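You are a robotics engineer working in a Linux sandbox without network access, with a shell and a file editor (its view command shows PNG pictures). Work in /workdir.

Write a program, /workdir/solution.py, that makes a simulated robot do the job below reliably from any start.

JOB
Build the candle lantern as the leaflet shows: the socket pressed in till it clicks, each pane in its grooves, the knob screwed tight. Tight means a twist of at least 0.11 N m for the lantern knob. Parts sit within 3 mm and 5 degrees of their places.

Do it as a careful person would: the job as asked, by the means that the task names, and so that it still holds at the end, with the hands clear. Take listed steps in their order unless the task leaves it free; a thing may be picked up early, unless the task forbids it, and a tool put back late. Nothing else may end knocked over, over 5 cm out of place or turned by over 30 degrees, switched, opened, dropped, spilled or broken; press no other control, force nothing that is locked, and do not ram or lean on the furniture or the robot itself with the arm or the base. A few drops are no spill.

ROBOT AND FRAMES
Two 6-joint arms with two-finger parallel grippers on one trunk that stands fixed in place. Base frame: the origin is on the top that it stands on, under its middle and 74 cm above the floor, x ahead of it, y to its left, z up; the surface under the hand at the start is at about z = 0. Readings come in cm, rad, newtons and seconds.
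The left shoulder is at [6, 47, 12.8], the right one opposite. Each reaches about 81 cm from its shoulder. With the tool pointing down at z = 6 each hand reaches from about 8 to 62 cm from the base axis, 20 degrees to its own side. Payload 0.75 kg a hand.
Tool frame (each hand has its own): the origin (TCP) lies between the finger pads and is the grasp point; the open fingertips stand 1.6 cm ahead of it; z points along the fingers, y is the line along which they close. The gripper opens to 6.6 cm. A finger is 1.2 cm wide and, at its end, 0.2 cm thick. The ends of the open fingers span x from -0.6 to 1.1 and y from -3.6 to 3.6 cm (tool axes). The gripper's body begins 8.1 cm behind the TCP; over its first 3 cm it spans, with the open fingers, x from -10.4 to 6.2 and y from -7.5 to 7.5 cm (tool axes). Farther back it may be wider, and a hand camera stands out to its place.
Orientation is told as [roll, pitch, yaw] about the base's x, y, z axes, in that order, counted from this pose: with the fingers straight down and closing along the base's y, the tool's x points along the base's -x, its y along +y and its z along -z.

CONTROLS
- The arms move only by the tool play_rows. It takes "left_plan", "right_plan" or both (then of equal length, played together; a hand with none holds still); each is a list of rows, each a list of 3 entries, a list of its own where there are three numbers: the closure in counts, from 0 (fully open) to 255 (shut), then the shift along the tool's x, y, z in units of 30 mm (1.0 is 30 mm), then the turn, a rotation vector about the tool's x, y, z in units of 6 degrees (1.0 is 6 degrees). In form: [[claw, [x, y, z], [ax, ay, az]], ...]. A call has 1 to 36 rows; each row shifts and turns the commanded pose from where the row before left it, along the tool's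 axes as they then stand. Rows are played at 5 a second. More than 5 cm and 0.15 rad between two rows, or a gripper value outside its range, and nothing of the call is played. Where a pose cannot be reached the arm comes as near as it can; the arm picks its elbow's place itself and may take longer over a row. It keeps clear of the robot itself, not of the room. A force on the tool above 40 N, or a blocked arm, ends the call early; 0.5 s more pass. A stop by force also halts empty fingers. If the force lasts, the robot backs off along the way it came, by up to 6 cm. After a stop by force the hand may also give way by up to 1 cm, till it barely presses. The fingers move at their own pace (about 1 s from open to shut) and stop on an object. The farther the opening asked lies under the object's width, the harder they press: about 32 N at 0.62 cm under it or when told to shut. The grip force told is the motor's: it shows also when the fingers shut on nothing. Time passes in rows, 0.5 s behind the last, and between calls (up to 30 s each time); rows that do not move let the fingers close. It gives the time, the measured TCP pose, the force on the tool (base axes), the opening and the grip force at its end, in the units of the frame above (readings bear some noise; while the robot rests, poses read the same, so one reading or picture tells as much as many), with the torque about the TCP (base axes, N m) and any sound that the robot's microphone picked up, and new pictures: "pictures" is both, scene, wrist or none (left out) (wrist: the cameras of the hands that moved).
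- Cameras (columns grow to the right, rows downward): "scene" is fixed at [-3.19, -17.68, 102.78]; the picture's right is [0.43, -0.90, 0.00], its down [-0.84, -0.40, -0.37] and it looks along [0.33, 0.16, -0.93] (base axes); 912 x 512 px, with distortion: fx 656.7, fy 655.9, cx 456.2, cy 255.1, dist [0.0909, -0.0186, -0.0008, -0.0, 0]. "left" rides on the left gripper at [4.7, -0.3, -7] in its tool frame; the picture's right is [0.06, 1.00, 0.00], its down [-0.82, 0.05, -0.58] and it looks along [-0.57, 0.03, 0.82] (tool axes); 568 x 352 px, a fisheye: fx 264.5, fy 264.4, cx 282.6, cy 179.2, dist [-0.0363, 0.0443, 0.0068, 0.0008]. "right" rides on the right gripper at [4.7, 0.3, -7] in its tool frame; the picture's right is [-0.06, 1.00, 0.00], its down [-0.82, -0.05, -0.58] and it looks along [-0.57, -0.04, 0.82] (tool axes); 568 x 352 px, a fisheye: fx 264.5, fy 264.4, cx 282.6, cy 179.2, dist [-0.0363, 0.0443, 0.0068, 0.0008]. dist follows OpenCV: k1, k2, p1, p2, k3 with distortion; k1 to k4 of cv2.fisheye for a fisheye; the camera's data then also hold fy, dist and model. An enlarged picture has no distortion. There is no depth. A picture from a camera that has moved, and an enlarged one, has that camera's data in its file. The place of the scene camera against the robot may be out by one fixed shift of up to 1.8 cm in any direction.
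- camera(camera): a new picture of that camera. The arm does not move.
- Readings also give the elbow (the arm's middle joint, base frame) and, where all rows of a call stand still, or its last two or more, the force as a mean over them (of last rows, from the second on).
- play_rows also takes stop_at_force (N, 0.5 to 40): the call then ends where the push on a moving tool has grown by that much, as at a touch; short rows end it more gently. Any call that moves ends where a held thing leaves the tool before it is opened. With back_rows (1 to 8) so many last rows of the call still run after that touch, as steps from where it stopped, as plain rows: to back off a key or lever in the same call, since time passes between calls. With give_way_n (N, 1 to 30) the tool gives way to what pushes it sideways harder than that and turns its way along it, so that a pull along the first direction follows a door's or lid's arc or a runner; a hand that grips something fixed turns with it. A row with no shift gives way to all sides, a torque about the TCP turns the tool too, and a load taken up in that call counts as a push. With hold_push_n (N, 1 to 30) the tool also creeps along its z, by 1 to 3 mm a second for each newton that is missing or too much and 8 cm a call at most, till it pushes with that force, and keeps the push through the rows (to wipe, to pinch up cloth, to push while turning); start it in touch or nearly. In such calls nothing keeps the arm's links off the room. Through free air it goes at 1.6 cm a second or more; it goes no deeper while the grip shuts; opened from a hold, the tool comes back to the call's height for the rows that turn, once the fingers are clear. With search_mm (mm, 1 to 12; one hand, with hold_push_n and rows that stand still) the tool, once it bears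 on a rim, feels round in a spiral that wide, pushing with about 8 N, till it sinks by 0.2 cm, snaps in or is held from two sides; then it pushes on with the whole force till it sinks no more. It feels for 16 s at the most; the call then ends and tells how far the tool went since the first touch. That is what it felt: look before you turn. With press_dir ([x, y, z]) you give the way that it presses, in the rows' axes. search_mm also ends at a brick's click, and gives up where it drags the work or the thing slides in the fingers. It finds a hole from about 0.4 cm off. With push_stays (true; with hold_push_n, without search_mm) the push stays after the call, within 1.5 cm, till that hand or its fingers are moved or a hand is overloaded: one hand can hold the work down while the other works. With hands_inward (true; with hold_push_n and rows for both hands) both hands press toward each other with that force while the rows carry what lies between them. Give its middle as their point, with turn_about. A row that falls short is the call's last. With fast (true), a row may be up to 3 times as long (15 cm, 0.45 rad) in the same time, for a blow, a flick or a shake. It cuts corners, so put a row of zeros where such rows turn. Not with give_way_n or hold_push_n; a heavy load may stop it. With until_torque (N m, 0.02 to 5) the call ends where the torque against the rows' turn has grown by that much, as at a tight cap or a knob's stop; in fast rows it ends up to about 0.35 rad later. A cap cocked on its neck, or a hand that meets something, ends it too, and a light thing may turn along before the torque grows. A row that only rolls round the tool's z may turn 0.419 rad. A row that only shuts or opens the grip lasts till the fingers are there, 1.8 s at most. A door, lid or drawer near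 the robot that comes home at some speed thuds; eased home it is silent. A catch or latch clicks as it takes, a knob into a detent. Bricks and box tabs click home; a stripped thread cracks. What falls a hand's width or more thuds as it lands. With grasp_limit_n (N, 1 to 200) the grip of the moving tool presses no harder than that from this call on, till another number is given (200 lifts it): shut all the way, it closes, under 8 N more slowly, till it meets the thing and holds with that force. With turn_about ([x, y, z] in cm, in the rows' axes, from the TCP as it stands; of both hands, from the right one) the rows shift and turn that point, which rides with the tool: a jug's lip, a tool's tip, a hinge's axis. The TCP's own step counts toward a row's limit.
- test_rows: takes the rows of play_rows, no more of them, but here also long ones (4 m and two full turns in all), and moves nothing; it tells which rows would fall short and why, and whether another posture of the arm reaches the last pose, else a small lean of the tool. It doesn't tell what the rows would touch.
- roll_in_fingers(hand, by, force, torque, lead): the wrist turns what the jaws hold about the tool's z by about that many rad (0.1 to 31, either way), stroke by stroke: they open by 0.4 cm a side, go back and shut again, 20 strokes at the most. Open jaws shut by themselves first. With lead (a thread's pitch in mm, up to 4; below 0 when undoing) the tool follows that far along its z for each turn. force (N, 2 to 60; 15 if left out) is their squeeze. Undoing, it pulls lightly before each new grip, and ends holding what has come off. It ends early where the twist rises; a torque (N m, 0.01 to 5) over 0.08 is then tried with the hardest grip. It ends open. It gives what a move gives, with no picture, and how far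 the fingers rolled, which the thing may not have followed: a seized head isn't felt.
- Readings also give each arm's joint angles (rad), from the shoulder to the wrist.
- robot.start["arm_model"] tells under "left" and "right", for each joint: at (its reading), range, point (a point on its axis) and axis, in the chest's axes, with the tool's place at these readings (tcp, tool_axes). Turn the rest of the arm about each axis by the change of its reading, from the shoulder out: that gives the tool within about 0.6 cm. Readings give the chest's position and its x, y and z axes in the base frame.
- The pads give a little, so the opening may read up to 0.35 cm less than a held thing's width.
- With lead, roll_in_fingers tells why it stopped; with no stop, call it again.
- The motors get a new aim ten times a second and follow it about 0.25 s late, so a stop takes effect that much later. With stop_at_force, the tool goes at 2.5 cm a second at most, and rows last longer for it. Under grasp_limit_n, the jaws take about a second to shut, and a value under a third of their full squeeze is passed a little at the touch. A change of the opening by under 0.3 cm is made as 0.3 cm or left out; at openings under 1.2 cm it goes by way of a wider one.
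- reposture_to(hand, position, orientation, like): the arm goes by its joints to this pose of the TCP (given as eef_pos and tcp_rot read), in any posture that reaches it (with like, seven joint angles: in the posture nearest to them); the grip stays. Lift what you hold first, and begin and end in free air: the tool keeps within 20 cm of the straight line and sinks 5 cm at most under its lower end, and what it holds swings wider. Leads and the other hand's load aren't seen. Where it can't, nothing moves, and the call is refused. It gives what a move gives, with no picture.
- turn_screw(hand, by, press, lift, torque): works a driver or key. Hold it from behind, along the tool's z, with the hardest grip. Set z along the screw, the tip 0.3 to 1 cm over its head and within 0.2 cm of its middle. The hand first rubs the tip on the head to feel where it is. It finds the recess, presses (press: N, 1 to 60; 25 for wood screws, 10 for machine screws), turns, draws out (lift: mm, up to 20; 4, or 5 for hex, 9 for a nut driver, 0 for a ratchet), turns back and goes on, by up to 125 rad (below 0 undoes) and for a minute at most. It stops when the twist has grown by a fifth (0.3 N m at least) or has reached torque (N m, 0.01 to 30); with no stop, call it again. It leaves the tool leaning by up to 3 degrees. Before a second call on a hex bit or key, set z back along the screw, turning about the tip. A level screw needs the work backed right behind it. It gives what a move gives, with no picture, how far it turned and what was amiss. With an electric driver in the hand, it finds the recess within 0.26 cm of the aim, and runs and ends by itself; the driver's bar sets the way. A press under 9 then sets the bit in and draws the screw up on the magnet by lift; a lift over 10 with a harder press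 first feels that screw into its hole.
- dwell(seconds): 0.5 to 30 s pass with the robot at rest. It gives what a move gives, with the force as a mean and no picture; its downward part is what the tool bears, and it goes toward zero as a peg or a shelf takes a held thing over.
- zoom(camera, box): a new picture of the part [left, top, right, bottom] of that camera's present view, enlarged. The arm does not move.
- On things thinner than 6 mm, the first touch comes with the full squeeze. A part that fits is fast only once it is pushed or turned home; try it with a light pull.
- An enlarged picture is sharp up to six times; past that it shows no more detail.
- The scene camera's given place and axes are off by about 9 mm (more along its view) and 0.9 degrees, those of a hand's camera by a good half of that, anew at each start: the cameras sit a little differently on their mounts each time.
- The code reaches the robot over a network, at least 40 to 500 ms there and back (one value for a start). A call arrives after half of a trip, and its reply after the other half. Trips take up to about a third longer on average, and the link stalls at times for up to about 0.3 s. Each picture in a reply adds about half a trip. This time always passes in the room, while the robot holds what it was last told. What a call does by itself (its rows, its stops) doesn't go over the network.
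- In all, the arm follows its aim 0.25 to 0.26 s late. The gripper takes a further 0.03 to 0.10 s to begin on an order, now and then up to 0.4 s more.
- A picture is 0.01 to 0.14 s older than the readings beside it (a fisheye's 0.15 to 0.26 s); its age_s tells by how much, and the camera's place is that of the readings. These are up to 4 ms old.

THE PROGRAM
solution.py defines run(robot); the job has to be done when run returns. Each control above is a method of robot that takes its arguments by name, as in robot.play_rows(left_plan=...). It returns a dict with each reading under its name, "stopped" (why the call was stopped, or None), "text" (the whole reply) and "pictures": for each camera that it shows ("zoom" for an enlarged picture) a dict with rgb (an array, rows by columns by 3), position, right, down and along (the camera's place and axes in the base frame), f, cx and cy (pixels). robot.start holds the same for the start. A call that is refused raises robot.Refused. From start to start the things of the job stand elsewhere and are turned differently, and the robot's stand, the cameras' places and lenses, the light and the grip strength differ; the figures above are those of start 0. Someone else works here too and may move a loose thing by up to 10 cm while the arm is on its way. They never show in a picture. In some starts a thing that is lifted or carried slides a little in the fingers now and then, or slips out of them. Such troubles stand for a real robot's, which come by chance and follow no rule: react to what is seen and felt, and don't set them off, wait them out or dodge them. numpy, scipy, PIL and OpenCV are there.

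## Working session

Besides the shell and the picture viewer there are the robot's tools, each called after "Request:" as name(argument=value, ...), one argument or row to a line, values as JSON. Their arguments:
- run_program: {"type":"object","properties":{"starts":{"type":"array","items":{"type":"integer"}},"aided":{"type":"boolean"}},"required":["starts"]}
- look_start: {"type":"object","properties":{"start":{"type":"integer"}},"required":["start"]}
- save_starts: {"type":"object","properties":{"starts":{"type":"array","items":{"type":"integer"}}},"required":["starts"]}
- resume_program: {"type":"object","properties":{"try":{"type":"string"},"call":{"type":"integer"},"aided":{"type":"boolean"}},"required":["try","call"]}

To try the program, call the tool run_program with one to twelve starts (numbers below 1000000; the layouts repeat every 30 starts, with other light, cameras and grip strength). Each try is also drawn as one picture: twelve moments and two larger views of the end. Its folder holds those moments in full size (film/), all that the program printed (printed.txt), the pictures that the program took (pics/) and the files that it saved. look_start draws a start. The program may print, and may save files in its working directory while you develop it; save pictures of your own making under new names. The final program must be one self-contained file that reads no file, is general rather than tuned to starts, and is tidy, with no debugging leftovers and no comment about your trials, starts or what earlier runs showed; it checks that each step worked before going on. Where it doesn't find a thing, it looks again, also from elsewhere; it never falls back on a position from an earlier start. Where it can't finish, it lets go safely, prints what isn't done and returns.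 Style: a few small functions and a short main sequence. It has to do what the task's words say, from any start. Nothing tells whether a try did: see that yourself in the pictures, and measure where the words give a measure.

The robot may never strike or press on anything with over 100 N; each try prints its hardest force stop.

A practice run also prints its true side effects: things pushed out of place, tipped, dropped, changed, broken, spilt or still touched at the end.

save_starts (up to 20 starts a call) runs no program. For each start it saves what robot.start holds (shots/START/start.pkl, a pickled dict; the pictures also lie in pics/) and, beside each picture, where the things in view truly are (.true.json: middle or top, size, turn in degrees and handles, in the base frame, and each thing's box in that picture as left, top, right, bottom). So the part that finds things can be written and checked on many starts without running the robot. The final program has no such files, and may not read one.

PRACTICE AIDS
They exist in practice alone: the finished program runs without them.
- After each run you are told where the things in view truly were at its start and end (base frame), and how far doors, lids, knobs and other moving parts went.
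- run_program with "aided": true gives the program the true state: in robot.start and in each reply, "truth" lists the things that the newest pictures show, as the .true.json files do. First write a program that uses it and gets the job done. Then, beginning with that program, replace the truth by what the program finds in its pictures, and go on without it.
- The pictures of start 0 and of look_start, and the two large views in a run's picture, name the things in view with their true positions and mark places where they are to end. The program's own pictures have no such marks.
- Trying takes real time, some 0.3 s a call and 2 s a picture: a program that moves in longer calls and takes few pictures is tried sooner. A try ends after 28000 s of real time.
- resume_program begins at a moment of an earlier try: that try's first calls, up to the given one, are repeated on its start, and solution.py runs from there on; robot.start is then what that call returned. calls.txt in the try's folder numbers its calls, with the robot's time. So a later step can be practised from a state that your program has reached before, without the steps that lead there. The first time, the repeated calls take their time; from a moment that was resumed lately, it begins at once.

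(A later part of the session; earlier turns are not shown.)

```bash
cd /workdir && sed -n 330,680p lantern.py
```

```text
        self.aim = self.q
        axes = Rotation.from_matrix(np.c_[self.lens["right"], self.lens["down"], self.lens["along"]]).as_matrix()
        self.eye = inv(self.T) @ frame(self.lens["position"], axes)

    def read(self, reply):
        self.reply, self.gap, self.push = reply, reply[self.name + "_finger_gap"], reply[self.name + "_wrist_force"][2]
        self.heard += str(reply.get("heard", ""))
        told = frame(reply[self.name + "_eef_pos"], Rotation.from_euler("xyz", reply[self.name + "_tcp_rot"]).as_matrix() @ DOWN)
        self.q = np.array(reply[self.name + "_joint angles"])[JOINTS]
        T, J = self.chain(self.q)
        self.q = self.q + np.linalg.solve(J.T @ J + 1e-3 * np.eye(6), J.T @ offset(told, T))

    def chain(self, q):
        T, axes, points = np.eye(4), [], []
        for axis, point, angle in zip(self.axes, self.points, q - self.q0):
            axes.append(T[:3, :3] @ axis)
            points.append(apply(T, point))
            T = T @ frame(point - rot(axis * angle) @ point, rot(axis * angle))
        T = T @ self.T0
        return T, np.c_[np.cross(axes, T[:3, 3] - np.array(points)), axes].T

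    def pose(self, q):
        T, J = self.chain(q)
        return nudged(T, np.r_[0, 0, 0, J[3:, 3:] @ self.lean])

    @property
    def T(self):
        return self.pose(self.q)

    def ik(self, goal, q):
        for _ in range(25):
            T, J = self.chain(q)
            error = offset(goal, nudged(T, np.r_[0, 0, 0, J[3:, 3:] @ self.lean]))
            if norm(error[:3]) < 0.003 and norm(error[3:]) < 1e-4:
                return q if np.all((q > self.limits[:, 0] + 0.05) & (q < self.limits[:, 1] - 0.05)) else None
            step = np.linalg.lstsq(J, error, rcond=None)[0]
            q = q + step / max(1, abs(step).max() / 0.4)
        return None

    def bearing(self, T):
        return np.arctan2(*(T[:2, 3] - self.shoulder[:2])[::-1])

    def level(self, T, again=False):
        """Learns the lean of the wrist from the seen pose of a level thing, and gives that pose anew.
        If the thing is seen again, the shift that it seems to have made tells the twist of the wrist."""
        seen, axes = inv(self.T) @ T, self.chain(self.q)[1][3:, 3:]
        for _ in range(3):
            error, tilts = np.cross((self.T @ seen)[:3, 2], [0, 0, 1])[:2], axes[:2, :2]
            self.lean[:2] += np.linalg.solve(tilts.T @ tilts + 0.01 * np.eye(2), tilts.T @ error)
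        if again:
            way, shift = np.array([self.T, self.T @ seen])[:, :2, 3] - self.mark
            self.baseline = 0.8 * self.baseline + way @ way
            if norm(shift) < 0.15 * norm(way):
                self.lean[2] += (way[0] * shift[1] - way[1] * shift[0]) / self.baseline * axes[2, 2]
        self.mark = np.array([self.T, self.T @ seen])[:, :2, 3]
        return upright(self.T @ seen)

    def play(self, commands):
        """Plays a list of joint commands as rows. Tells whether they ran to their end."""
        rows = []
        for a, b in zip([self.aim] + commands, commands):
            step = offset(self.chain(b)[0], self.chain(a)[0])
            poses = [self.chain(q)[0] for q in np.linspace(a, b, 2 + int(max(norm(step[:3]) / 4.5, norm(step[3:]) / 0.14)))]
            steps = [inv(before) @ after for before, after in zip(poses, poses[1:])]
            rows += [[self.claw, list(s[:3, 3] / 3), list(rotvec(s) / np.radians(6))] for s in steps]
        self.aim = commands[-1]
        for i in range(0, len(rows), 36):
            self.read(self.robot.play_rows(**{self.name + "_plan": rows[i:i + 36]}))
            if self.reply["stopped"] or "out of reach" in self.reply["text"]:
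                self.aim = self.q
                if "left the tool" in str(self.reply["stopped"]):
                    self.load = []
                    raise Trouble("a part slipped from the fingers")
                return False
        return True

    def follow(self, path, trust=1.0):
        """Leads each joint by its friction; that share of the miss that is trusted is made up for from now on."""
        commands = []
        for a, b in zip([self.q] + path, path):
            self.way = np.where(abs(b - a) > 1e-4, np.sign(b - a), self.way)
            commands.append(b + self.way * FRICTION)
        if self.play(commands + commands[-1:]):
            self.aim = self.aim + trust * (self.q - path[-1])
        elif trust:
            raise Trouble("the arm did not get through")

    def joints(self, poses):
        path = [self.q]
        for T in poses:
            path.append(self.ik(T, path[-1]))
            if path[-1] is None:
                raise Trouble("a pose is out of reach")
        return path[1:]

    def move(self, goal, pace=2.5, trust=1.0):
        step = offset(goal, self.T)
        self.follow(self.joints(nudged(self.T, s * step) for s in eased(max(norm(step[:3]) / pace, norm(step[3:]) / 0.1))), trust)

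    def roll(self, T):
        return wrap(heading(T) - self.bearing(T))

    def stretch(self, T):
        return norm(apply(T, WRIST) - self.shoulder)

    def drawn_in(self, T, limit=58.0):
        """The pose, shifted along the arm as far as it takes to reach it."""
        *out, up = apply(T, WRIST) - self.shoulder
        reach = np.clip(norm(out), 19, np.sqrt(limit ** 2 - up ** 2))
        return frame(np.r_[np.multiply(out, reach / norm(out) - 1), 0]) @ T

    def route(self, goal, height):
        """Poses that lead up, across and round the mast, and down to the goal."""
        limit = max(58, self.stretch(self.T), self.stretch(goal))
        up, down = ([T] + [self.drawn_in(raised(T, s * rise), limit) for s in eased(abs(rise) / 2.5) if rise > 0]
                    for T in (self.T, goal) for rise in [height - T[2, 3]])
        a, b = (np.r_[T[:3, 3], self.roll(T), rotvec(spin(-heading(T)) @ T @ frame(R=DOWN))] for T in (up[-1], down[-1]))
        across = []
        for s in eased(max(norm(b[:3] - a[:3]) / 3, norm(b[3:] - a[3:]) / 0.1)):
            p, turn = (a + s * (b - a))[:3], (a + np.clip(1.4 * s - 0.2, 0, 1) * (b - a))[3:]
            p[:2] *= 1 + max(18 / norm(p[:2]) - 1, 0) * min(1, 5 * s, 5 * (1 - s))
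            across.append(self.drawn_in(spin(self.bearing(frame(p)) + turn[0], p) @ frame(R=rot(turn[1:]) @ DOWN), limit))
        return up[1:], across[:-1], down[::-1]

    def travel(self, goal):
        """Goes by the lowest route that keeps clear of all things, also of one that has been moved unseen."""
        tops, lowest = self.obstacles(), 9.5 + max([1.6] + [piece[:, 2].max() for piece in self.load])
        options = []
        for height in np.arange(lowest, 33, 2.5):
            up, across, down = self.route(goal, height)
            options.append((sum(max(2.5 - self.clearance(tops, T), 0) ** 2 for T in across) + height / 50, up + across + down))
            if options[-1][0] < 1:
                break
        self.follow(self.joints(min(options, key=lambda option: option[0])[1]))

    def clearance(self, tops, G, gap=None):
        """The distance from the hand and its load, coming down to the pose G, to the nearest of these points."""
        half = (self.gap if gap is None else gap) / 2
        P = apply(inv(G), tops[norm(tops[:, :2] - G[:2, 3]) < 16])
        boxes = [block(1.1, half + 1, 0, 1.6, 0.2), block(2.3, half + 2.6, -2, -1.2), block(2, 3, -6, -5.8, 5),
                 block(3, 7.8, -8, -7.8), block(5.3, 4, -9, -8.1, -5.3)] + self.load
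        return min(norm(np.maximum(np.maximum(box.min(0) - (0, 0, 99) - P, P - box.max(0)), 0)).min(initial=9) for box in boxes)

    def strain(self, G, tops, gap=None):
        """What speaks against working at the pose G: a stretched or folded arm, a wound-up wrist, things in the way."""
        stretch, roll = self.stretch(raised(G, 4)), self.roll(G)
        if stretch > 59.6 or abs(roll) > 2.8:
            return 1000 + stretch
        folded = max(19.5 - norm((apply(G, (0, 0, -8)) - self.shoulder)[:2]), 0) * (0.5 + 4 * (roll + 0.25) ** 2)
        return max(stretch - 55, 0) ** 2 / 2 + stretch / 50 + folded + roll ** 2 / 4 + 8 * max(2 - self.clearance(tops, G, gap), 0) ** 2

    def land(self, goal, tolerance=0.05):
        """Comes down on the goal from the same side each time, until it is met."""
        for attempt in range(10):
            start, end = self.joints([raised(goal, 1.2), goal]) + np.array([[0.008, 0, 0, 0.015, 0, 0.015], [0] * 6])
            self.follow([(self.q + start) / 2, start, start] + list(np.linspace(start, end, 4)[1:]), max(1 / (1 + attempt), 0.3))
            if self.misplaced(goal) < tolerance + attempt * 0.006:
                break

    def sink(self, z):
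        """Goes on straight down from a landing, to that height."""
        step = self.joints([raised(self.T, z - self.T[2, 3])])[0] - self.q
        self.play(list(self.aim + np.outer([0.25, 0.5, 0.75, 1, 1], step)))

    def misplaced(self, goal):
        """How far to the side the low points of the load, or the TCP, are from where they would be at the goal."""
        P = np.vstack(self.load + [np.zeros((0 if self.load else 1, 3))])
        P = P[P[:, 2] > P[:, 2].max() - 0.7]
        return norm((apply(self.T, P) - apply(goal, P))[:, :2]).max()

    def grip(self, gap):
        self.claw = float(np.clip(255 * (1 - gap / 6.6), 0, 255))
        self.play([self.aim])

    def view(self, picture, q=None):
        T = self.pose(self.q if q is None else q)
        return View(picture, T @ self.eye, place(T, fingers(self.gap)))

    def look(self, pieces=None):
        """The whole picture, or an enlarged one of these pieces."""
        if pieces is None:
            return self.view(self.robot.camera(camera=self.name)["pictures"][self.name])
        u, size = self.view(self.lens).pixels(np.vstack(pieces)), self.lens["rgb"].shape[1::-1]
        middle, half = (u.min(0) + u.max(0)) / 2, np.maximum(np.ptp(u, axis=0) / 2 + 25, 70)
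        corner = np.clip(middle - half, 0, np.subtract(size, 140))
        box = np.r_[corner, np.clip(middle + half, corner + 140, size)].astype(int).tolist()
        return self.view(self.robot.zoom(camera=self.name, box=box)["pictures"]["zoom"])

    def calibrate(self):
        """Finds where the camera truly sits from the outline of the fingers."""
        self.grip(3.3)
        for x, y in ((26, 25), (20, 18), (32, 30), (18, 28)):
            self.travel(tool((x, y * self.side, 26), -self.side * QUARTER / 2))
            view = self.look(place(self.T, [block(2, 4, 1, 2)]))
            for reach in (1.8, 0, 0):
                view.hidden = place(self.T, fingers(self.gap, 4.5))
                T, match, _ = fit(view, fingers(self.gap), DARK, self.T, [0.5, 0.5, 0.5, 0.002, 0.002, 0.003], reach)
                view.camera = self.T @ inv(T) @ view.camera
            if match > 0.85:
                self.eye = inv(self.T) @ view.camera
                return self.grip(6.6)
        raise Trouble("the fingers are not seen")

    def park(self):
        self.travel(tool((26, 55 * self.side, 30), -self.side * QUARTER / 2))


def eased(length):
    s = np.linspace(0, 1, int(length) + 3)[1:]
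    return s / 2 + (1 - np.cos(np.pi * s)) / 4


# ---------------------------------------------------------------- the table

CELL = 0.5
GRID = np.mgrid[-15:75:CELL, -80:60:CELL, 0:1][..., 0].transpose(1, 2, 0)
MAST = turned((2.8, 0), (2.8, 80))
SURVEY = {"left": (38, 28, 18, 8), "right": (-9, -20, -31, -42, -53, -64)}
# How a part may have slid and swung in the fingers.
SLIDES = [frame((x, 0, z + 1), rot([0, a, 0])) @ frame((0, 0, -1)) for x in (0, -0.3, 0.3, -0.6, 0.6) for z in (0, -0.35, 0.35)
          for a in (0, -0.05, 0.05, -0.1, 0.1, -0.17, 0.17)]


def stamp(heights, pieces, grow=0):
    """Enters the tops of these pieces in a height map."""
    for piece in pieces:
        cells = np.zeros(heights.shape, np.uint8)
        cv2.fillConvexPoly(cells, cv2.convexHull(np.int32(np.round((piece - GRID[0, 0])[:, 1::-1] / CELL))), 1)
        heights = np.maximum(heights, cv2.dilate(cells, np.ones((2 * int(grow / CELL) + 1,) * 2)) * piece[:, 2].max())
    return heights


def room(taken):
    return cv2.distanceTransform(np.uint8(~taken), cv2.DIST_L2, 5) * CELL


def turns_of(name):
    return [spin(2 * np.pi * k / PARTS[name].sides) for k in range(PARTS[name].sides)]


class Table:
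    """What is known of the things on the table, and the hands that fetch them."""

    def __init__(self, robot):
        self.arms = self.left, self.right = Arm(robot, "left", self.tops), Arm(robot, "right", self.tops)
        self.where, self.built, self.failed, self.busy, self.site, self.source = {}, {}, [], None, None, None
        self.fixed = stamp(np.full(GRID.shape[:2], 0.0), [MAST])

    def use(self, arm):
        if self.busy not in (None, arm):
            self.busy.park()
        self.busy = arm
        return arm

    def sweep(self):
        shots = []
        for arm in self.arms:
            self.use(arm).grip(6.6)
            for y in SURVEY[arm.name]:
                arm.travel(tool((25, y, 32), -arm.side * QUARTER))
                shots.append((arm, arm.look().picture, arm.q))
        return shots

    def spotted(self, views, name):
        """Notes the best sighting of a part, if there is one. One on top of another thing counts for less."""
        others = self.tops([name])[:, :2]
        found = [(score * (1 if name in RACKS or norm(others - T[:2, 3]).min() > 0.6 else 0.6), T)
                 for view in views for score, T in sightings(view, name)]
        score, T = max(found, key=lambda f: f[0], default=(0, None))
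        if score > 0.3:
            self.where[name] = on_table(T)
        return score > 0.3

    def recognise(self, shots, names):
        views = [arm.view(picture, q) for arm, picture, q in shots]
        for name in names:
            if not self.spotted(views, name):
                raise Trouble(f"no sight of the {name}")
        return views

    def chart(self, shots):
        """Notes all parts. Whatever else is not bare table is taken to rise steeply from its rim."""
        bare = np.zeros(GRID.shape[:2], bool)
        for view in self.recognise(shots, tuple(RACKS) + LOOSE):
            wood = cv2.erode(np.uint8(view.shows(WOOD)), np.ones((3, 3)))
            bare |= (view.on_plane(wood, GRID) > 0) & (norm(GRID[..., :2] - view.camera[:2, 3]) < 48)
        bare |= stamp(self.fixed * 0, self.pieces(self.where), 3) > 0
        heights = np.minimum(3 * room(bare), 27) * cv2.morphologyEx(np.uint8(~bare), cv2.MORPH_OPEN, np.ones((5, 5)))
        self.fixed = stamp(heights, [MAST])

    def measure_rack(self, rack, side=0):
        """Looks closely at a rack, which from afar may have been taken for one shifted by a slot."""
        arm, part, was = self.use(self.left), PARTS[rack], self.where[rack]
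        arm.travel(arm.drawn_in(tool(was[:3, 3] + (0, 0, 23), heading(was)) @ frame((0, side, 0))))
        guesses = [was @ frame((x, y, 0)) for x in (0, -3, 3) for y in (0, -4.6, 4.6)]
        view = arm.look([piece for T in guesses for piece in place(T, part.pieces)])
        fits = [fit(view, part.pieces, part.tone, T, [1, 1, 1, 0.05, 0.05, 0.1], 2.3, (-0.1, 0, 0.1)) for T in guesses]

        def weakest(T):
            return min(np.prod(fit(view, [piece], part.tone, T, [0.3, 0.3, 0.3, 0.05, 0.01, 0.02], 0.6)[1:]) for piece in part.pieces)
        T, match, seen = max(fits, key=lambda f: f[1] * f[2] + weakest(f[0]))
        if match < 0.25:
            raise Trouble(f"no sight of the {rack}")
        self.where[rack] = arm.level(T, again=side < 0) if side else on_table(T)

    def measure_roof(self, side):
        """Measures the roof with the right hand, from above and that far to the side."""
        arm = self.use(self.right)
        for tries_left in (2, 1, 0):
            T = self.where["roof"]
            arm.travel(arm.drawn_in(tool(T[:3, 3] + (0, 0, 21), arm.bearing(T)) @ frame((0, side, 0))))
            self.spotted([arm.look()], "roof")
            try:
                return self.measure(arm, "roof", again=side < 0)
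            except Trouble:
                if not tries_left:
                    raise
                self.find_again(arm, "roof")

    def explore(self):
        """Charts the table. Each hand looks at a level thing from two sides, to learn the lean and the twist of its wrist."""
        self.right.park()
        for arm in self.arms:
            self.use(arm).calibrate()
        shots = self.sweep()
        self.chart(shots)
        for side in (4, -4):
            self.measure_roof(side)
        for side in (4, -4):
            self.measure_rack("posts", side)
        self.chart(shots)
        for rack in RACKS:
            self.measure_rack(rack)
            T = self.where.pop(rack)
            self.fixed = stamp(self.fixed, [apply(T, RACKS[rack])])
            self.where.update({f"{rack[:-1]} {4 - k}": T @ frame((0, y, 0.5)) for k, y in enumerate(ROW)})

    def pieces(self, names):
        return [piece for name in names for piece in place(self.where[name], PARTS[name].pieces)]

    def lantern(self, names=None):
        """The pieces of the parts built so far, from the foot of the base."""
        return [piece for name in (self.built if names is None else names) for piece in place(self.built[name], PARTS[name].pieces)]

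    def heights(self, without=()):
        pieces = self.pieces(set(self.where) - set(without))
        return stamp(self.fixed, pieces + (place(self.where["base"], self.lantern()) if self.built and "base" not in without else []))

    def tops(self, without=()):
        heights = self.heights(without)
        return np.c_[GRID[heights > 0][:, :2], heights[heights > 0]]
```

```bash
cd /workdir && sed -n 680,1040p lantern.py; cat devrun.py; cat solution.py
```

```text
        return np.c_[GRID[heights > 0][:, :2], heights[heights > 0]]

    def measure(self, arm, name, reach=2.5, again=False):
        """Looks closely at a part where it is thought to be. With no reach, it has been measured just before."""
        part, was = PARTS[name], self.where[name]
        racked = name not in LOOSE
        pieces = [np.maximum(piece, (-9, -9, 1.5)) for piece in part.pieces] if racked else part.pieces
        view = arm.look(place(was, pieces))
        flat = reach and part.sides == 4
        spread = [1, 1, 1, 0.05, 0.05, 0.1] if flat else [1, 1, 0.3, 0.01, 0.01, 0.05] if racked else [1, 1, 0.2, 0.003, 0.003, 0.003]
        T, match, seen = fit(view, pieces, part.tone, was, spread, reach, np.arange(-2, 3) * 0.06 if flat else (0,))
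        if racked:
            guesses = [frame(np.r_[T[:2, 3], was[2, 3]], was[:3, :3]) @ frame((x, 0, 0)) for x in (0, -0.5, 0.5, -1, 1, -1.5, 1.5)]
            T, match, seen = best_fit(view, pieces, part.tone, guesses, spread, reach=0.5)
        if match < 0.4 or seen < 0.3 or abs(T[2, 3] - was[2, 3]) > 1.5 or (reach and not racked and likeness(view, name, T) < 0.3):
            raise Trouble(f"the {name} is not where it was")
        self.where[name] = arm.level(T, again) if flat else upright(T)

    def find_again(self, arm, name):
        """Looks for a part around where it was, then all over the table."""
        arm.grip(6.6)
        was = self.where[name]
        for turn in (0, 1.2, -1.2):
            arm.travel(arm.drawn_in(tool(was[:3, 3] + (0, 0, 27), arm.bearing(was) + turn)))
            if self.spotted([arm.look()], name):
                return
        self.recognise(self.sweep(), [name])

    def best_grasp(self, name, arms, detour=0):
        """The arm and the pose of its hand on the part that suit best. All but an upright left hand cost the detour."""
        (x, y, z), tops = PARTS[name].grasp, self.tops([name])
        holds = [turn @ tool((0, y, z), yaw, lean) @ frame((-x, 0, 0)) for turn in turns_of(name)
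                 for yaw in ((0, np.pi) if y else (QUARTER / 2,) if name == "roof" else (0,))
                 for lean in (0, -0.15, -0.3, -0.45, 0.15, 0.3)]

        def cost(arm, hold):
            G = self.where[name] @ hold
            return (arm.strain(G, tops, opening(name)) + 12 * norm(hold[:2, 2]) + sum(abs(wrap(heading(G) - yaw)) < 0.4 for yaw in self.failed)
                    + 0.5 * (arm is not self.busy) + detour * (arm is not self.left or hold[2, 2] > -0.999))
        return min(((arm, hold) for arm in arms for hold in holds), key=lambda choice: cost(*choice))

    def pick(self, name, arm, hold):
        """Looks at a part from above and again from close by, closes the hand on it and lifts it."""
        part = PARTS[name]
        over = np.vstack(part.pieces)[:, 2].max() + 2 - part.grasp[2]
        self.failed.append(heading(self.where[name] @ hold))
        self.use(arm).grip(6.6)
        side, height = (4.6, 10) if name.startswith("pane") else (0, 11 if part.sides == 4 else 6)
        arm.travel(arm.drawn_in(raised(self.where[name] @ hold @ frame((0, side, 0)), height), 59))
        self.measure(arm, name)
        arm.grip(opening(name))
        arm.land(raised(self.where[name] @ hold, over), 0.1)
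        if name in LOOSE:
            self.measure(arm, name, 0)
        take(arm, name, self.where[name], hold)
        self.source, self.failed = (name, self.where.pop(name)), []
        arm.move(raised(arm.T, 2.2), 1)

    def carry(self, name, choose, deliver):
        """Picks a part up and delivers it, trying again after each mishap."""
        for tries_left in range(9, -1, -1):
            grasp = None if self.busy.load else choose()
            try:
                if grasp:
                    self.pick(name, *grasp)
                return deliver(self.busy)
            except Trouble as trouble:
                print(f"{name}: {trouble}")
                if not tries_left:
                    raise
                self.recover(self.busy, name)

    def recover(self, arm, name):
        """Rises clear; a part that is not in the hand is looked for."""
        if not holds(arm, name):
            let_go(arm, name)
        arm.move(arm.drawn_in(raised(arm.T, 3), 59.5), trust=0)
        if not arm.load and name in LOOSE:
            self.where.setdefault(name, on_table(arm.T))
            self.find_again(arm, name)
        elif not arm.load and name not in self.where:
            self.where[name] = self.source[1]

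    def spot(self, name, arms, need, reserved=(), loose=0.5, steady=0.0):
        """The place that these arms reach best with that much room around it; loose parts count by the weight given."""
        cost = norm(GRID - self.where.get(name, arms[0].T)[:3, 3]) / 200 + np.maximum(need + 10 - norm(GRID), 0) / 2
        for arm in arms:
            reach = norm(GRID[..., :2] - arm.shoulder[:2])
            cost = cost + np.maximum(abs(reach - 36) - 7, 0) ** 2 / 60 + 5 * np.maximum(reach - 54, 0)
            cost = cost + steady * np.maximum(abs(reach - 29) - 3, 0)
        for weight, without in ((4, LOOSE), (loose, [name])):
            taken = self.heights(without) > 0
            for other in list(reserved) + [self.site] * (self.site is not None):
                taken |= norm(GRID - other[:3, 3]) < 8
            cost = cost + weight * np.maximum(need - room(taken), 0)
        cost = cost + 2 * np.maximum(10.5 - room(self.heights(LOOSE[1:]) > 7.5), 0)
        return frame(GRID[np.unravel_index(cost.argmin(), cost.shape)])

    def vacate(self, spot, need, keep):
        for name in LOOSE:
            if name != keep and name not in self.built and name in self.where and norm(self.where[name][:2, 3] - spot[:2, 3]) < need + radius(name) - 1.5:
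                self.shift(name, self.arms, lambda arm: self.spot(name, [arm], radius(name) + 3.5, [spot], 4))

    def shift(self, name, arms, target, turns=None):
        """Carries a part to another place on the table."""
        self.carry(name, lambda: self.best_grasp(name, arms), lambda arm: self.set_down(arm, name, target(arm), turns))

    def set_down(self, arm, name, spot, turns=None):
        tops = self.tops()
        goal = min((spot @ turn @ inv(arm.held) for turn in turns or turns_of("socket")),
                   key=lambda G: arm.strain(G, tops, opening(name)))
        arm.travel(raised(goal, 2.5))
        arm.move(raised(goal, -0.3), 1, trust=0)
        if not holds(arm, name):
            raise Trouble("the hand is empty")
        self.where[name] = on_table(arm.T @ arm.held)
        let_go(arm, name)
        arm.move(raised(arm.T, 4))

    def bring(self, name):
        """Gets a part to where the left hand can take it straight from above, and gives that grasp."""
        if name not in LOOSE:
            return self.best_grasp(name, [self.left])
        for detour in (8, 30, 100):
            arm, hold = self.best_grasp(name, self.arms, detour)
            if arm is self.left and hold[2, 2] < -0.999:
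                return arm, hold
            dock = self.spot(name, [self.left] + [arm] * (arm is self.right), radius(name) + 3)
            self.vacate(dock, radius(name) + 3, name)
            self.shift(name, [arm], lambda arm: dock)
        raise Trouble(f"the {name} could not be brought over")

    def set_base(self):
        site = self.spot("base", [self.left], 11.5, [self.spot("crown", self.arms, 11, loose=0)], steady=0.5)
        self.site = site @ spin(self.left.bearing(site) + QUARTER / 2)
        self.vacate(self.site, 12, "base")
        self.carry("base", lambda: self.bring("base"), lambda arm: self.set_down(arm, "base", self.site, turns_of("base")))
        self.built["base"] = np.eye(4)

    def landmarks(self):
        """The pieces by which the lantern is told, and their tone."""
        names = ["roof"] if "roof" in self.built else [name for name in self.built if PARTS[name].tone == BLUE]
        return self.lantern(names), PARTS[names[0]].tone

    def sight(self, arm, again=False):
        """Notes the pose of the lantern as the hand's camera sees it; if again, it has been seen just before."""
        was, (pieces, tone) = self.where["base"], self.landmarks()
        view = arm.look(place(was, pieces[-4:] if "crown" in self.built else pieces[:1] if len(self.built) < 7 else pieces))
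        spread = [0.3, 0.3, 0.05, 0.002, 0.002, 0.004] if again else [0.5, 0.5, 0.3, 0.02, 0.02, 0.05]
        T, match, seen = max((fit(view, pieces, tone, was, spread, reach, hidden=place(arm.T, arm.load)) for reach in (0, 2)),
                             key=lambda f: f[1])
        if match < 0.5 or abs(T[2, 3] - was[2, 3]) > 1:
            self.find_lantern(arm)
            raise Trouble("the lantern is not where it was")
        self.where["base"] = arm.level(T, again)

    def find_lantern(self, arm):
        """Looks for the lantern from higher up, from both sides."""
        was, found = self.where["base"], []
        guesses = [was] + [frame((x, y, 0)) @ was for x in range(-9, 10, 3) for y in range(-9, 10, 3)]
        for side in (-7, 7):
            arm.travel(arm.drawn_in(tool(was[:3, 3] + (0, 0, 31), heading(arm.T)) @ frame((0, side, 0))))
            found.append(best_fit(arm.look(), *self.landmarks(), guesses, [1, 1, 0.3, 0.01, 0.01, 0.1], reach=2,
                                  turns=np.arange(-5, 6) * 0.12, hidden=place(arm.T, arm.load)))
        T, match, seen = max(found, key=lambda f: f[1] * f[2])
        if match > 0.5:
            self.where["base"] = on_table(T)

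    def inspect(self, arm, name):
        """Finds how the part truly sits in the hand."""
        view = View(arm.look(place(arm.T, arm.load)).picture, arm.eye, fingers(arm.gap))
        behind = place(inv(arm.T) @ self.where["base"], self.lantern()) if PARTS[name].tone in (BLUE, PALE) else ()
        T, match, seen = best_fit(view, arm.load, PARTS[name].tone, SLIDES, [0.3, 0.04, 0.3, 0.01, 0.03, 0.01], hidden=behind)
        return T if match > 0.4 else np.eye(4)

    def line_up(self, arm, name, seat, entry):
        """Brings the held part to just over its seat. Gives the seat, turned as it suits the hand."""
        part = PARTS[name]
        if part.sides == 24:
            hold_as(arm, name, arm.held @ spin(QUARTER / 2 - heading(frame(R=DOWN) @ arm.held)))
        tops, aside = self.tops(["base"]), 9 if name in ("candle", "crown", "roof") else -4

        def goal(height, aside=0.0, turn=np.eye(4)):
            G = raised(self.where["base"] @ seat @ turn @ inv(arm.held), height)
            return G @ frame((0, aside if (inv(G) @ self.where["base"])[1, 3] > -1 else -aside, 0))
        seat = seat @ min(turns_of("base" if part.sides == 24 else name),
                          key=lambda turn: arm.strain(goal(0, 0, turn), tops) + arm.strain(goal(entry + 2, aside, turn), tops))
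        arm.travel(goal(entry + 2, aside))
        hold_as(arm, name, self.inspect(arm, name) @ arm.held)
        self.sight(arm)
        if part.sides == 4:
            arm.move(goal(entry + 1, 3.5))
        else:
            arm.land(goal(entry + 0.4), 0.4)
        self.sight(arm, again=True)
        arm.land(goal(entry + 0.4))
        return seat

    def insert(self, arm, name, home, entry):
        """Goes down to the pose home in stages, as long as nothing is in the way. Tells whether it got there."""
        free = arm.push

        def blocked(height):
            above = arm.T[2, 3] - home[2, 3]
            return above > max(height + 0.36, 0.45) or (height > 0.45 and arm.push > free + 4)
        arm.sink(home[2, 3] + entry - 0.7)
        if blocked(entry - 0.7):
            return False
        for height in np.arange(entry - 1.6, 0.4, -1.6):
            arm.move(raised(home, height), 0.6, trust=0)
            if blocked(height):
                return False
        arm.move(raised(home, -0.15 if name.startswith("pane") else -0.5), 0.6, trust=0)
        return arm.T[2, 3] - home[2, 3] < (0.45 if name == "socket" else 0.3) and holds(arm, name)

    def lies_flat(self, arm, name, seat):
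        """Tells whether no corner of a part stands proud of its seat."""
        part, home = PARTS[name], self.where["base"] @ seat
        T, match, seen = fit(arm.look(place(home, part.pieces)), part.pieces, part.tone, home, [0.5, 0.5, 0.5, 0.05, 0.05, 0.05], 1)
        corners = np.vstack(part.pieces)
        return match > 0.4 and (apply(T, corners) - apply(home, corners))[:, 2].max() < 0.4

    def put(self, arm, name, seat, entry):
        """Sets the held part into the lantern and lets go. If it does not sit, it is lifted out again."""
        seat = self.line_up(arm, name, seat, entry)
        home = self.where["base"] @ seat @ inv(arm.held)
        sits = self.insert(arm, name, home, entry)
        if sits:
            if name == "knob":
                screw(arm)
            let_go(arm, name)
            left = arm.T
            arm.move(arm.drawn_in(raised(left, 8 if PARTS[name].sides == 4 else 4), 59.5))
            if PARTS[name].sides == 4 and not self.lies_flat(arm, name, seat):
                arm.land(raised(left, 2), 0.1)
                take(arm, name, left @ arm.held, inv(arm.held))
                sits = False
        if not sits:
            arm.move(raised(home, entry + 1), 1, trust=0)
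            raise Trouble(f"the {name} does not go in")
        return seat

    def install(self, name, seat, entry):
        seat = self.carry(name, lambda: self.bring(name), lambda arm: self.put(arm, name, seat, entry))
        if name == "socket":
            self.press_socket()
        self.built[name] = seat

    def withdraw(self):
        """Puts back what is still held and takes the hand away."""
        try:
            if self.busy.load:
                self.set_down(self.busy, *self.source, [np.eye(4)])
            self.busy.park()
        except Trouble as trouble:
            print(f"The hand is not parked: {trouble}.")

    def press_socket(self):
        """Presses on the socket's floor with the shut fingers, harder each time, till it clicks."""
        arm = self.left
        self.sight(arm, again=True)
        floor = tool(self.where["base"][:3, 3] + (0, 0, 3), heading(arm.T)) @ frame((-0.25, 0, 0))
        arm.grip(0)
        arm.land(raised(floor, 2.8), 0.1)
        for depth in (0.6, 1.1, 1.6, 2.1):
            if "snap" not in arm.heard:
                arm.move(raised(floor, -depth), 0.6, trust=0)
        arm.move(raised(floor, 5))
        if "snap" not in arm.heard:
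            raise Trouble("the socket did not click")


def on_table(T):
    return spin(heading(T), T[:3, 3] * [1, 1, 0])


def radius(name):
    return norm(np.vstack(PARTS[name].pieces)[:, :2]).max()


def opening(name):
    return min(PARTS[name].width + (1.3 if PARTS[name].tone == BLUE else 2), 6.6)


def hold_as(arm, name, held):
    arm.held, arm.load = held, place(held, PARTS[name].pieces)


def take(arm, name, T, hold):
    """Comes down round a part at T and closes the hand on it."""
    goal = T @ hold
    arm.move(goal, 1, trust=0)
    if abs(arm.T[2, 3] - goal[2, 3]) > 0.1:
        arm.move(raised(goal, np.clip(goal[2, 3] - arm.T[2, 3], -0.3, 0.3)), trust=0)
    if arm.T[2, 3] > goal[2, 3] + 0.5:
        raise Trouble("the fingers landed on something")
    arm.grip(0)
    if not holds(arm, name):
        raise Trouble("the hand is empty")
    seen = inv(arm.T) @ T
    hold_as(arm, name, frame((seen[0, 3], inv(hold)[1, 3], seen[2, 3]), inv(hold)[:3, :3]))


def screw(arm):
    """Runs the held knob down its stud, and tightens it till the twist is met twice over."""
    arm.load, rolled, tight = [], 0, 0
    for _ in range(12):
        arm.read(arm.robot.roll_in_fingers(hand=arm.name, by=31, force=15, torque=0.16, lead=1))
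        arm.aim, rolled, stopped = arm.q, rolled + arm.reply["fingers rolled"], str(arm.reply["stopped"])
        tight = tight + 1 if "torque asked for" in stopped else 0
        if tight == 2 and rolled > 25:
            return
        if tight == 2 or rolled > 70 or "nothing" in stopped:
            break
    raise Trouble("the knob did not come tight")


def holds(arm, name):
    return arm.claw == 255 and -0.45 < arm.gap - PARTS[name].width < 0.25 and arm.gap > 0.08


def let_go(arm, name):
    arm.grip(opening(name))
    arm.load = []


def run(robot):
    table = Table(robot)
    try:
        table.explore()
        table.set_base()
        for step in STEPS:
            table.install(*step)
        print("The lantern is built.")
    except (Trouble, robot.Refused) as trouble:
        print(f"Stopped: {trouble}. Not done:", ", ".join(name for name, *_ in STEPS if name not in table.built))
    table.withdraw()
"""dev hooks: logs fits, landings; saves overlays"""
import lantern as m, numpy as np, cv2, os, pickle, sys, traceback
np.set_printoptions(precision=2,suppress=True,linewidth=200)
os.makedirs('ov',exist_ok=True); LOG=open('log.txt','w'); N=[0]; CALL=[0]; TIME=[0]
def log(*a): print('%3d %4.0f'%(CALL[0],TIME[0]),*a,file=LOG,flush=True)
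class Rb:
    def __init__(s,r): s.r=r; s.start=r.start
    def __getattr__(s,k):
        f=getattr(s.r,k)
        if not callable(f): return f
        def g(**kw):
            r=f(**kw); CALL[0]+=1; TIME[0]=r.get('time',TIME[0])
            if 'out of reach' in r.get('text',''): log('SHORT',[l for l in r['text'].split('\n') if 'out of reach' in l])
            if r.get('stopped'): log('STOPPED',k,r['stopped'])
            if k not in('play_rows','zoom','camera') or any(x in kw for x in('hold_push_n','until_torque')): log('TEXT',k,' | '.join(l for l in r['text'].split('\n') if not l.startswith(('left_','right_','chest','time'))))
            else:
                for l in r['text'].split('\n'):
                    if any(w in l.lower() for w in('sound','click','thud','heard','crack')): log('SOUND',l)
            return r
        return g
_fit=m.fit; _best=m.best_fit
def record(fr,view,pieces,tone,T,spread,a,k,G,match,seen):
    who=fr.f_code.co_name
    N[0]+=1; d=m.offset(G,T); nm=fr.f_locals.get('name','')
    log('fit#%d'%N[0],who,nm,'p',G[:3,3],'d',d[:3],np.degrees(d[3:]),'match %.2f seen %.2f f %.0f'%(match,seen,view.picture['f']))
    im=(255*(view.picture['rgb']/255.)**.65).astype(np.uint8)
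    for u in view.outline(m.place(G,pieces),view.mask(view.hidden+list(k.get('hidden',())),4))[1][::2]: cv2.circle(im,tuple((u*8).round().astype(int)),8,(255,0,0),-1,cv2.LINE_AA,3)
    cv2.putText(im,'%d %s %s'%(N[0],who,nm),(5,20),0,.7,(255,255,0),2); cv2.imwrite('ov/%03d.jpg'%N[0],im[...,::-1],[1,92])
    pickle.dump((who,nm,CALL[0],{x:y for x,y in view.picture.items() if x!='rgb'},cv2.imencode('.png',view.picture['rgb'])[1],view.camera,view.hidden,pieces,tone,T,spread,a,k,G),open('ov/%03d.pkl'%N[0],'wb'))
def fit(view,pieces,tone,T,spread,*a,**k):
    r=_fit(view,pieces,tone,T,spread,*a,**k); fr=sys._getframe(1)
    if fr.f_code.co_name not in('sightings','best_fit','<listcomp>','<genexpr>'): record(fr,view,pieces,tone,T,spread,a,k,*r)
    return r
def best_fit(view,pieces,tone,guesses,spread,**k):
    r=_best(view,pieces,tone,guesses,spread,**k); record(sys._getframe(1),view,pieces,tone,guesses[0],spread,(),k,*r); return r
m.fit=fit; m.best_fit=best_fit
def wrapm(cls,name,after):
    f=getattr(cls,name)
    def g(*a,**k):
        c=CALL[0]; r=f(*a,**k); after(r,CALL[0]-c,*a,**k); return r
    setattr(cls,name,g)
wrapm(m.Arm,'land',lambda r,n,s,goal,*a,**k: log(' land',s.name,'n',n,'miss %.3f'%s.misplaced(goal),'dz %.2f'%(s.T[2,3]-goal[2,3])))
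wrapm(m.Arm,'grip',lambda r,n,s,gap: gap==0 and log(' grip',s.name,s.gap,s.reply[s.name+'_finger_force'],s.T[:3,3]))
wrapm(m.Arm,'level',lambda r,n,s,T,*a,**k: log(' lean',s.name,np.degrees(s.lean)))
wrapm(m.Arm,'move',lambda r,n,s,goal,*a,**k: k.get('trust',1)==0 and log(' push',s.name,'miss',m.offset(s.T,goal)[:3],'F',s.reply[s.name+'_wrist_force']))
wrapm(m.Table,'recognise',lambda r,n,s,*a: log('where',{k:T[:2,3].round(1).tolist() for k,T in s.where.items()}))
def save(t,tag):
    rb=t.left.robot
    for a in t.arms: a.robot=None
    pickle.dump(t,open('state_%s.pkl'%tag.replace(' ',''),'wb')); log('SAVED',tag,'call',CALL[0])
    for a in t.arms: a.robot=rb
def restore(robot,run,tag):
    import glob
    t=pickle.load(open(glob.glob('/workdir/runs/%s*/state_%s.pkl'%(run,tag.replace(' ','')))[0],'rb'))
    for a in t.arms: a.robot=robot
    return t

def _chart(r,n,s,shots): pickle.dump([(v.picture,v.camera,v.hidden) for v in (a.view(p,q) for a,p,q in shots)],open('survey.pkl','wb'))
wrapm(m.Table,'chart',_chart)
_ins=m.Table.insert
def insert(s,arm,name,home,entry):
    r=_ins(s,arm,name,home,entry); log('DEPTH' if r else 'MISSED','%.2f'%(arm.T[2,3]-home[2,3]),'off %.2f'%arm.misplaced(home)); return r
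m.Table.insert=insert
_inst=m.Table.install
def install(s,name,*a):
    save(s,name); _inst(s,name,*a)
m.Table.install=install
_rec=m.Table.recover
def recover(s,arm,name):
    log('TROUBLE',name,repr(sys.exc_info()[1]),arm.name,arm.T[:3,3],arm.gap); save(s,'trouble%d'%CALL[0]); _rec(s,arm,name)
m.Table.recover=recover
_pick=m.Table.pick
def pick(s,name,arm,hold):
    log('PICK',name,arm.name,s.where[name][:3,3]); _pick(s,name,arm,hold)
m.Table.pick=pick
def dev(robot,main=None):
    import time; t0=time.time(); rb=Rb(robot); rb.Refused=robot.Refused
    try: (main or m.run)(rb)
    except Exception: log(traceback.format_exc()); print(traceback.format_exc()[-600:])
    log('END real %.0f cpu %.0f'%(time.time()-t0,time.process_time()))
_sink=m.Arm.sink
def sink(s,z):
    T=s.T; t0=np.array(s.reply[s.name+'_torque']); log(' free',s.push); _sink(s,z)
    log(' sink dz %.2f'%(s.T[2,3]-z),'F',s.reply[s.name+'_wrist_force'],'turn',1000*m.rotvec(m.inv(T)@s.T),'tq',(np.array(s.reply[s.name+'_torque'])-t0)@T[:3,:3])
m.Arm.sink=sink
wrapm(m.Table,'lies_flat',lambda r,n,s,arm,name,seat: log('FLAT',name,r))
BREAK=[False]
_screw=m.screw
def screw(arm):
    _screw(arm)
    if BREAK[0]:
        for tq in (.11,.14,.17,.2):
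            r=arm.robot.roll_in_fingers(hand=arm.name,by=-.5,force=15,torque=tq,lead=-1); log('BREAK',tq,r['fingers rolled'],r['stopped'])
            if not r['stopped']: break
        for k in range(2): r=arm.robot.roll_in_fingers(hand=arm.name,by=3,force=15,torque=.16,lead=1); log('RETIGHT',r['fingers rolled'],r['stopped'])
        arm.read(r); arm.aim=arm.q
m.screw=screw

_mr=m.Table.measure_rack
def mr(s,rack,side=0):
    was=s.where[rack]; res=[]
    def f(*a,**k):
        r=_fit(*a,**k)
        if len(a[1])>1: res.append((r,a,k))
        return r
    m.fit=f
    try: _mr(s,rack,side)
    finally:
        m.fit=fit
        if res:
            log('RACK',rack,'was',was[:2,3],'now',s.where[rack][:2,3],'%.1f'%np.degrees(m.heading(s.where[rack])),' '.join('%.2f'%(r[0][1]*r[0][2]) for r in res))
            r,a,k=max(res,key=lambda r:r[0][1]*r[0][2]); record(sys._getframe(0),a[0],a[1],a[2],a[3],a[4],a[5:],k,*r)
m.Table.measure_rack=mr

_sg=m.Table.sight
def sight(s,arm,again=False):
    res=[]
    def f(*a,**k):
        r=_fit(*a,**k); res.append((r,a,k))
        if len(res)==2:
            q,a,k=max(res,key=lambda r:r[0][1]); record(FR,a[0],a[1],a[2],a[3],a[4],a[5:],k,*q); m.fit=fit
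        return r
    FR=sys._getframe(0); m.fit=f
    try: _sg(s,arm,again)
    finally: m.fit=fit
m.Table.sight=sight
import sys; sys.path.insert(0, '/workdir')
from devrun import dev
def run(robot):
    dev(robot)
```

```bash
cd /workdir && cp solution.py tmp/solution_dev.py && cp lantern.py solution.py; ls runs | tail -12
```

```text
038_start70
038_start71
038_start79
039_start69
040_start69
040_start72
040_start73
040_start74
040_start75
040_start76
040_start77
040_start79
```

Request:
run_program(
  starts=[81,82],
)

```text
start 81: the program ran to its end; ended at 1303 s after 556 calls; force stops 0; side effects: none; picture: runs/041_start81/film.png
truly, at the start (base frame, cm): lantern base middle [19.7, -14.5, 1.1], turned -51.0 degrees; votive candle middle [33.7, -5.5, 2.9], turned 100.0 degrees; grooved post middle [25.5, 23.9, 5.5], turned 90.0 degrees; amber pane middle [38.5, 23.8, 4.4], turned 0.0 degrees; grooved post middle [25.5, 19.3, 5.5], turned 90.0 degrees; amber pane middle [38.5, 19.4, 4.4], turned 0.0 degrees; grooved post middle [25.5, 14.7, 5.5], turned 90.0 degrees; amber pane middle [38.5, 14.8, 4.4], turned 0.0 degrees; grooved post middle [25.5, 10.1, 5.5], turned 90.0 degrees; amber pane middle [38.5, 10.0, 4.4], turned 0.0 degrees; crown frame middle [50.5, -45.6, 0.9], turned -117.0 degrees; lantern roof middle [31.1, -38.8, 3.4], turned 67.0 degrees; copper cowl middle [37.3, -25.8, 0.8], turned 156.0 degrees; candle socket middle [16.7, 28.7, 1.3], turned 102.0 degrees; lantern knob middle [20.0, -41.4, 1.2], turned -102.0 degrees; lantern leaflet middle [58.4, -13.0, 13.3], turned -90.0 degrees
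truly, at the end (base frame, cm): lantern base middle [6.6, 20.0, 1.1], turned 42.0 degrees; votive candle middle [6.6, 20.0, 4.3], turned 144.0 degrees; grooved post middle [6.8, 25.7, 6.0], turned -137.0 degrees; amber pane middle [9.5, 22.6, 6.1], turned -48.0 degrees; grooved post middle [0.9, 20.2, 6.0], turned -47.0 degrees; amber pane middle [3.9, 22.9, 6.1], turned -138.0 degrees; grooved post middle [6.3, 14.3, 6.0], turned 42.0 degrees; amber pane middle [3.6, 17.2, 6.1], turned -48.0 degrees; grooved post middle [12.2, 19.7, 6.0], turned 132.0 degrees; amber pane middle [9.3, 17.0, 6.1], turned -138.0 degrees; crown frame middle [6.5, 20.0, 11.1], turned -48.0 degrees; lantern roof middle [6.5, 19.9, 14.7], turned 133.0 degrees; copper cowl middle [6.6, 19.9, 16.5], turned -175.0 degrees; candle socket middle [6.6, 20.0, 2.3], turned 84.0 degrees; lantern knob middle [6.5, 19.9, 18.4], turned -80.0 degrees; pouring pan middle [26.5, 49.0, 1.1], turned -90.0 degrees
candle: the candle is not where it was
pane 4: the pane 4 does not go in
The lantern is built.

start 82: the program ran to its end; ended at 1277 s after 503 calls; force stops 0; side effects: none; picture: runs/041_start82/film.png
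truly, at the start (base frame, cm): lantern base middle [16.3, -25.6, 1.1], turned -142.0 degrees; votive candle middle [13.7, 11.2, 2.9], turned 83.0 degrees; grooved post middle [20.5, 18.9, 5.5], turned 90.0 degrees; amber pane middle [33.5, 18.8, 4.4], turned 0.0 degrees; grooved post middle [20.5, 14.3, 5.5], turned 90.0 degrees; amber pane middle [33.5, 14.4, 4.4], turned 0.0 degrees; grooved post middle [20.5, 9.7, 5.5], turned 90.0 degrees; amber pane middle [33.5, 9.8, 4.4], turned 0.0 degrees; grooved post middle [20.5, 5.1, 5.5], turned 90.0 degrees; amber pane middle [33.5, 5.0, 4.4], turned 0.0 degrees; crown frame middle [34.9, -34.3, 0.9], turned 67.0 degrees; lantern roof middle [23.9, -52.4, 3.4], turned -108.0 degrees; copper cowl middle [31.2, -13.6, 0.8], turned -28.0 degrees; candle socket middle [7.6, 17.8, 1.3], turned 24.0 degrees; lantern knob middle [35.7, -51.1, 1.2], turned -128.0 degrees; lantern leaflet middle [56.3, -16.8, 13.3], turned -85.0 degrees
truly, at the end (base frame, cm): lantern base middle [42.2, 34.0, 1.1], turned -64.0 degrees; votive candle middle [42.2, 34.0, 4.3], turned 79.0 degrees; grooved post middle [44.1, 39.4, 6.0], turned -155.0 degrees; amber pane middle [45.8, 35.7, 6.1], turned -65.0 degrees; grooved post middle [36.9, 35.9, 6.0], turned -65.0 degrees; amber pane middle [40.5, 37.6, 6.1], turned 25.0 degrees; grooved post middle [40.3, 28.7, 6.0], turned 25.0 degrees; amber pane middle [38.6, 32.3, 6.1], turned -65.0 degrees; grooved post middle [47.6, 32.2, 6.0], turned 116.0 degrees; amber pane middle [44.0, 30.4, 6.1], turned 25.0 degrees; crown frame middle [42.2, 34.0, 11.1], turned 25.0 degrees; lantern roof middle [42.2, 34.0, 14.7], turned 115.0 degrees; copper cowl middle [42.2, 34.1, 16.5], turned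 49.0 degrees; candle socket middle [42.2, 34.0, 2.3], turned 84.0 degrees; lantern knob middle [42.2, 34.0, 18.4], turned 34.0 degrees; thumb nut middle [37.0, 53.0, 0.8], turned -90.0 degrees
The lantern is built.
```

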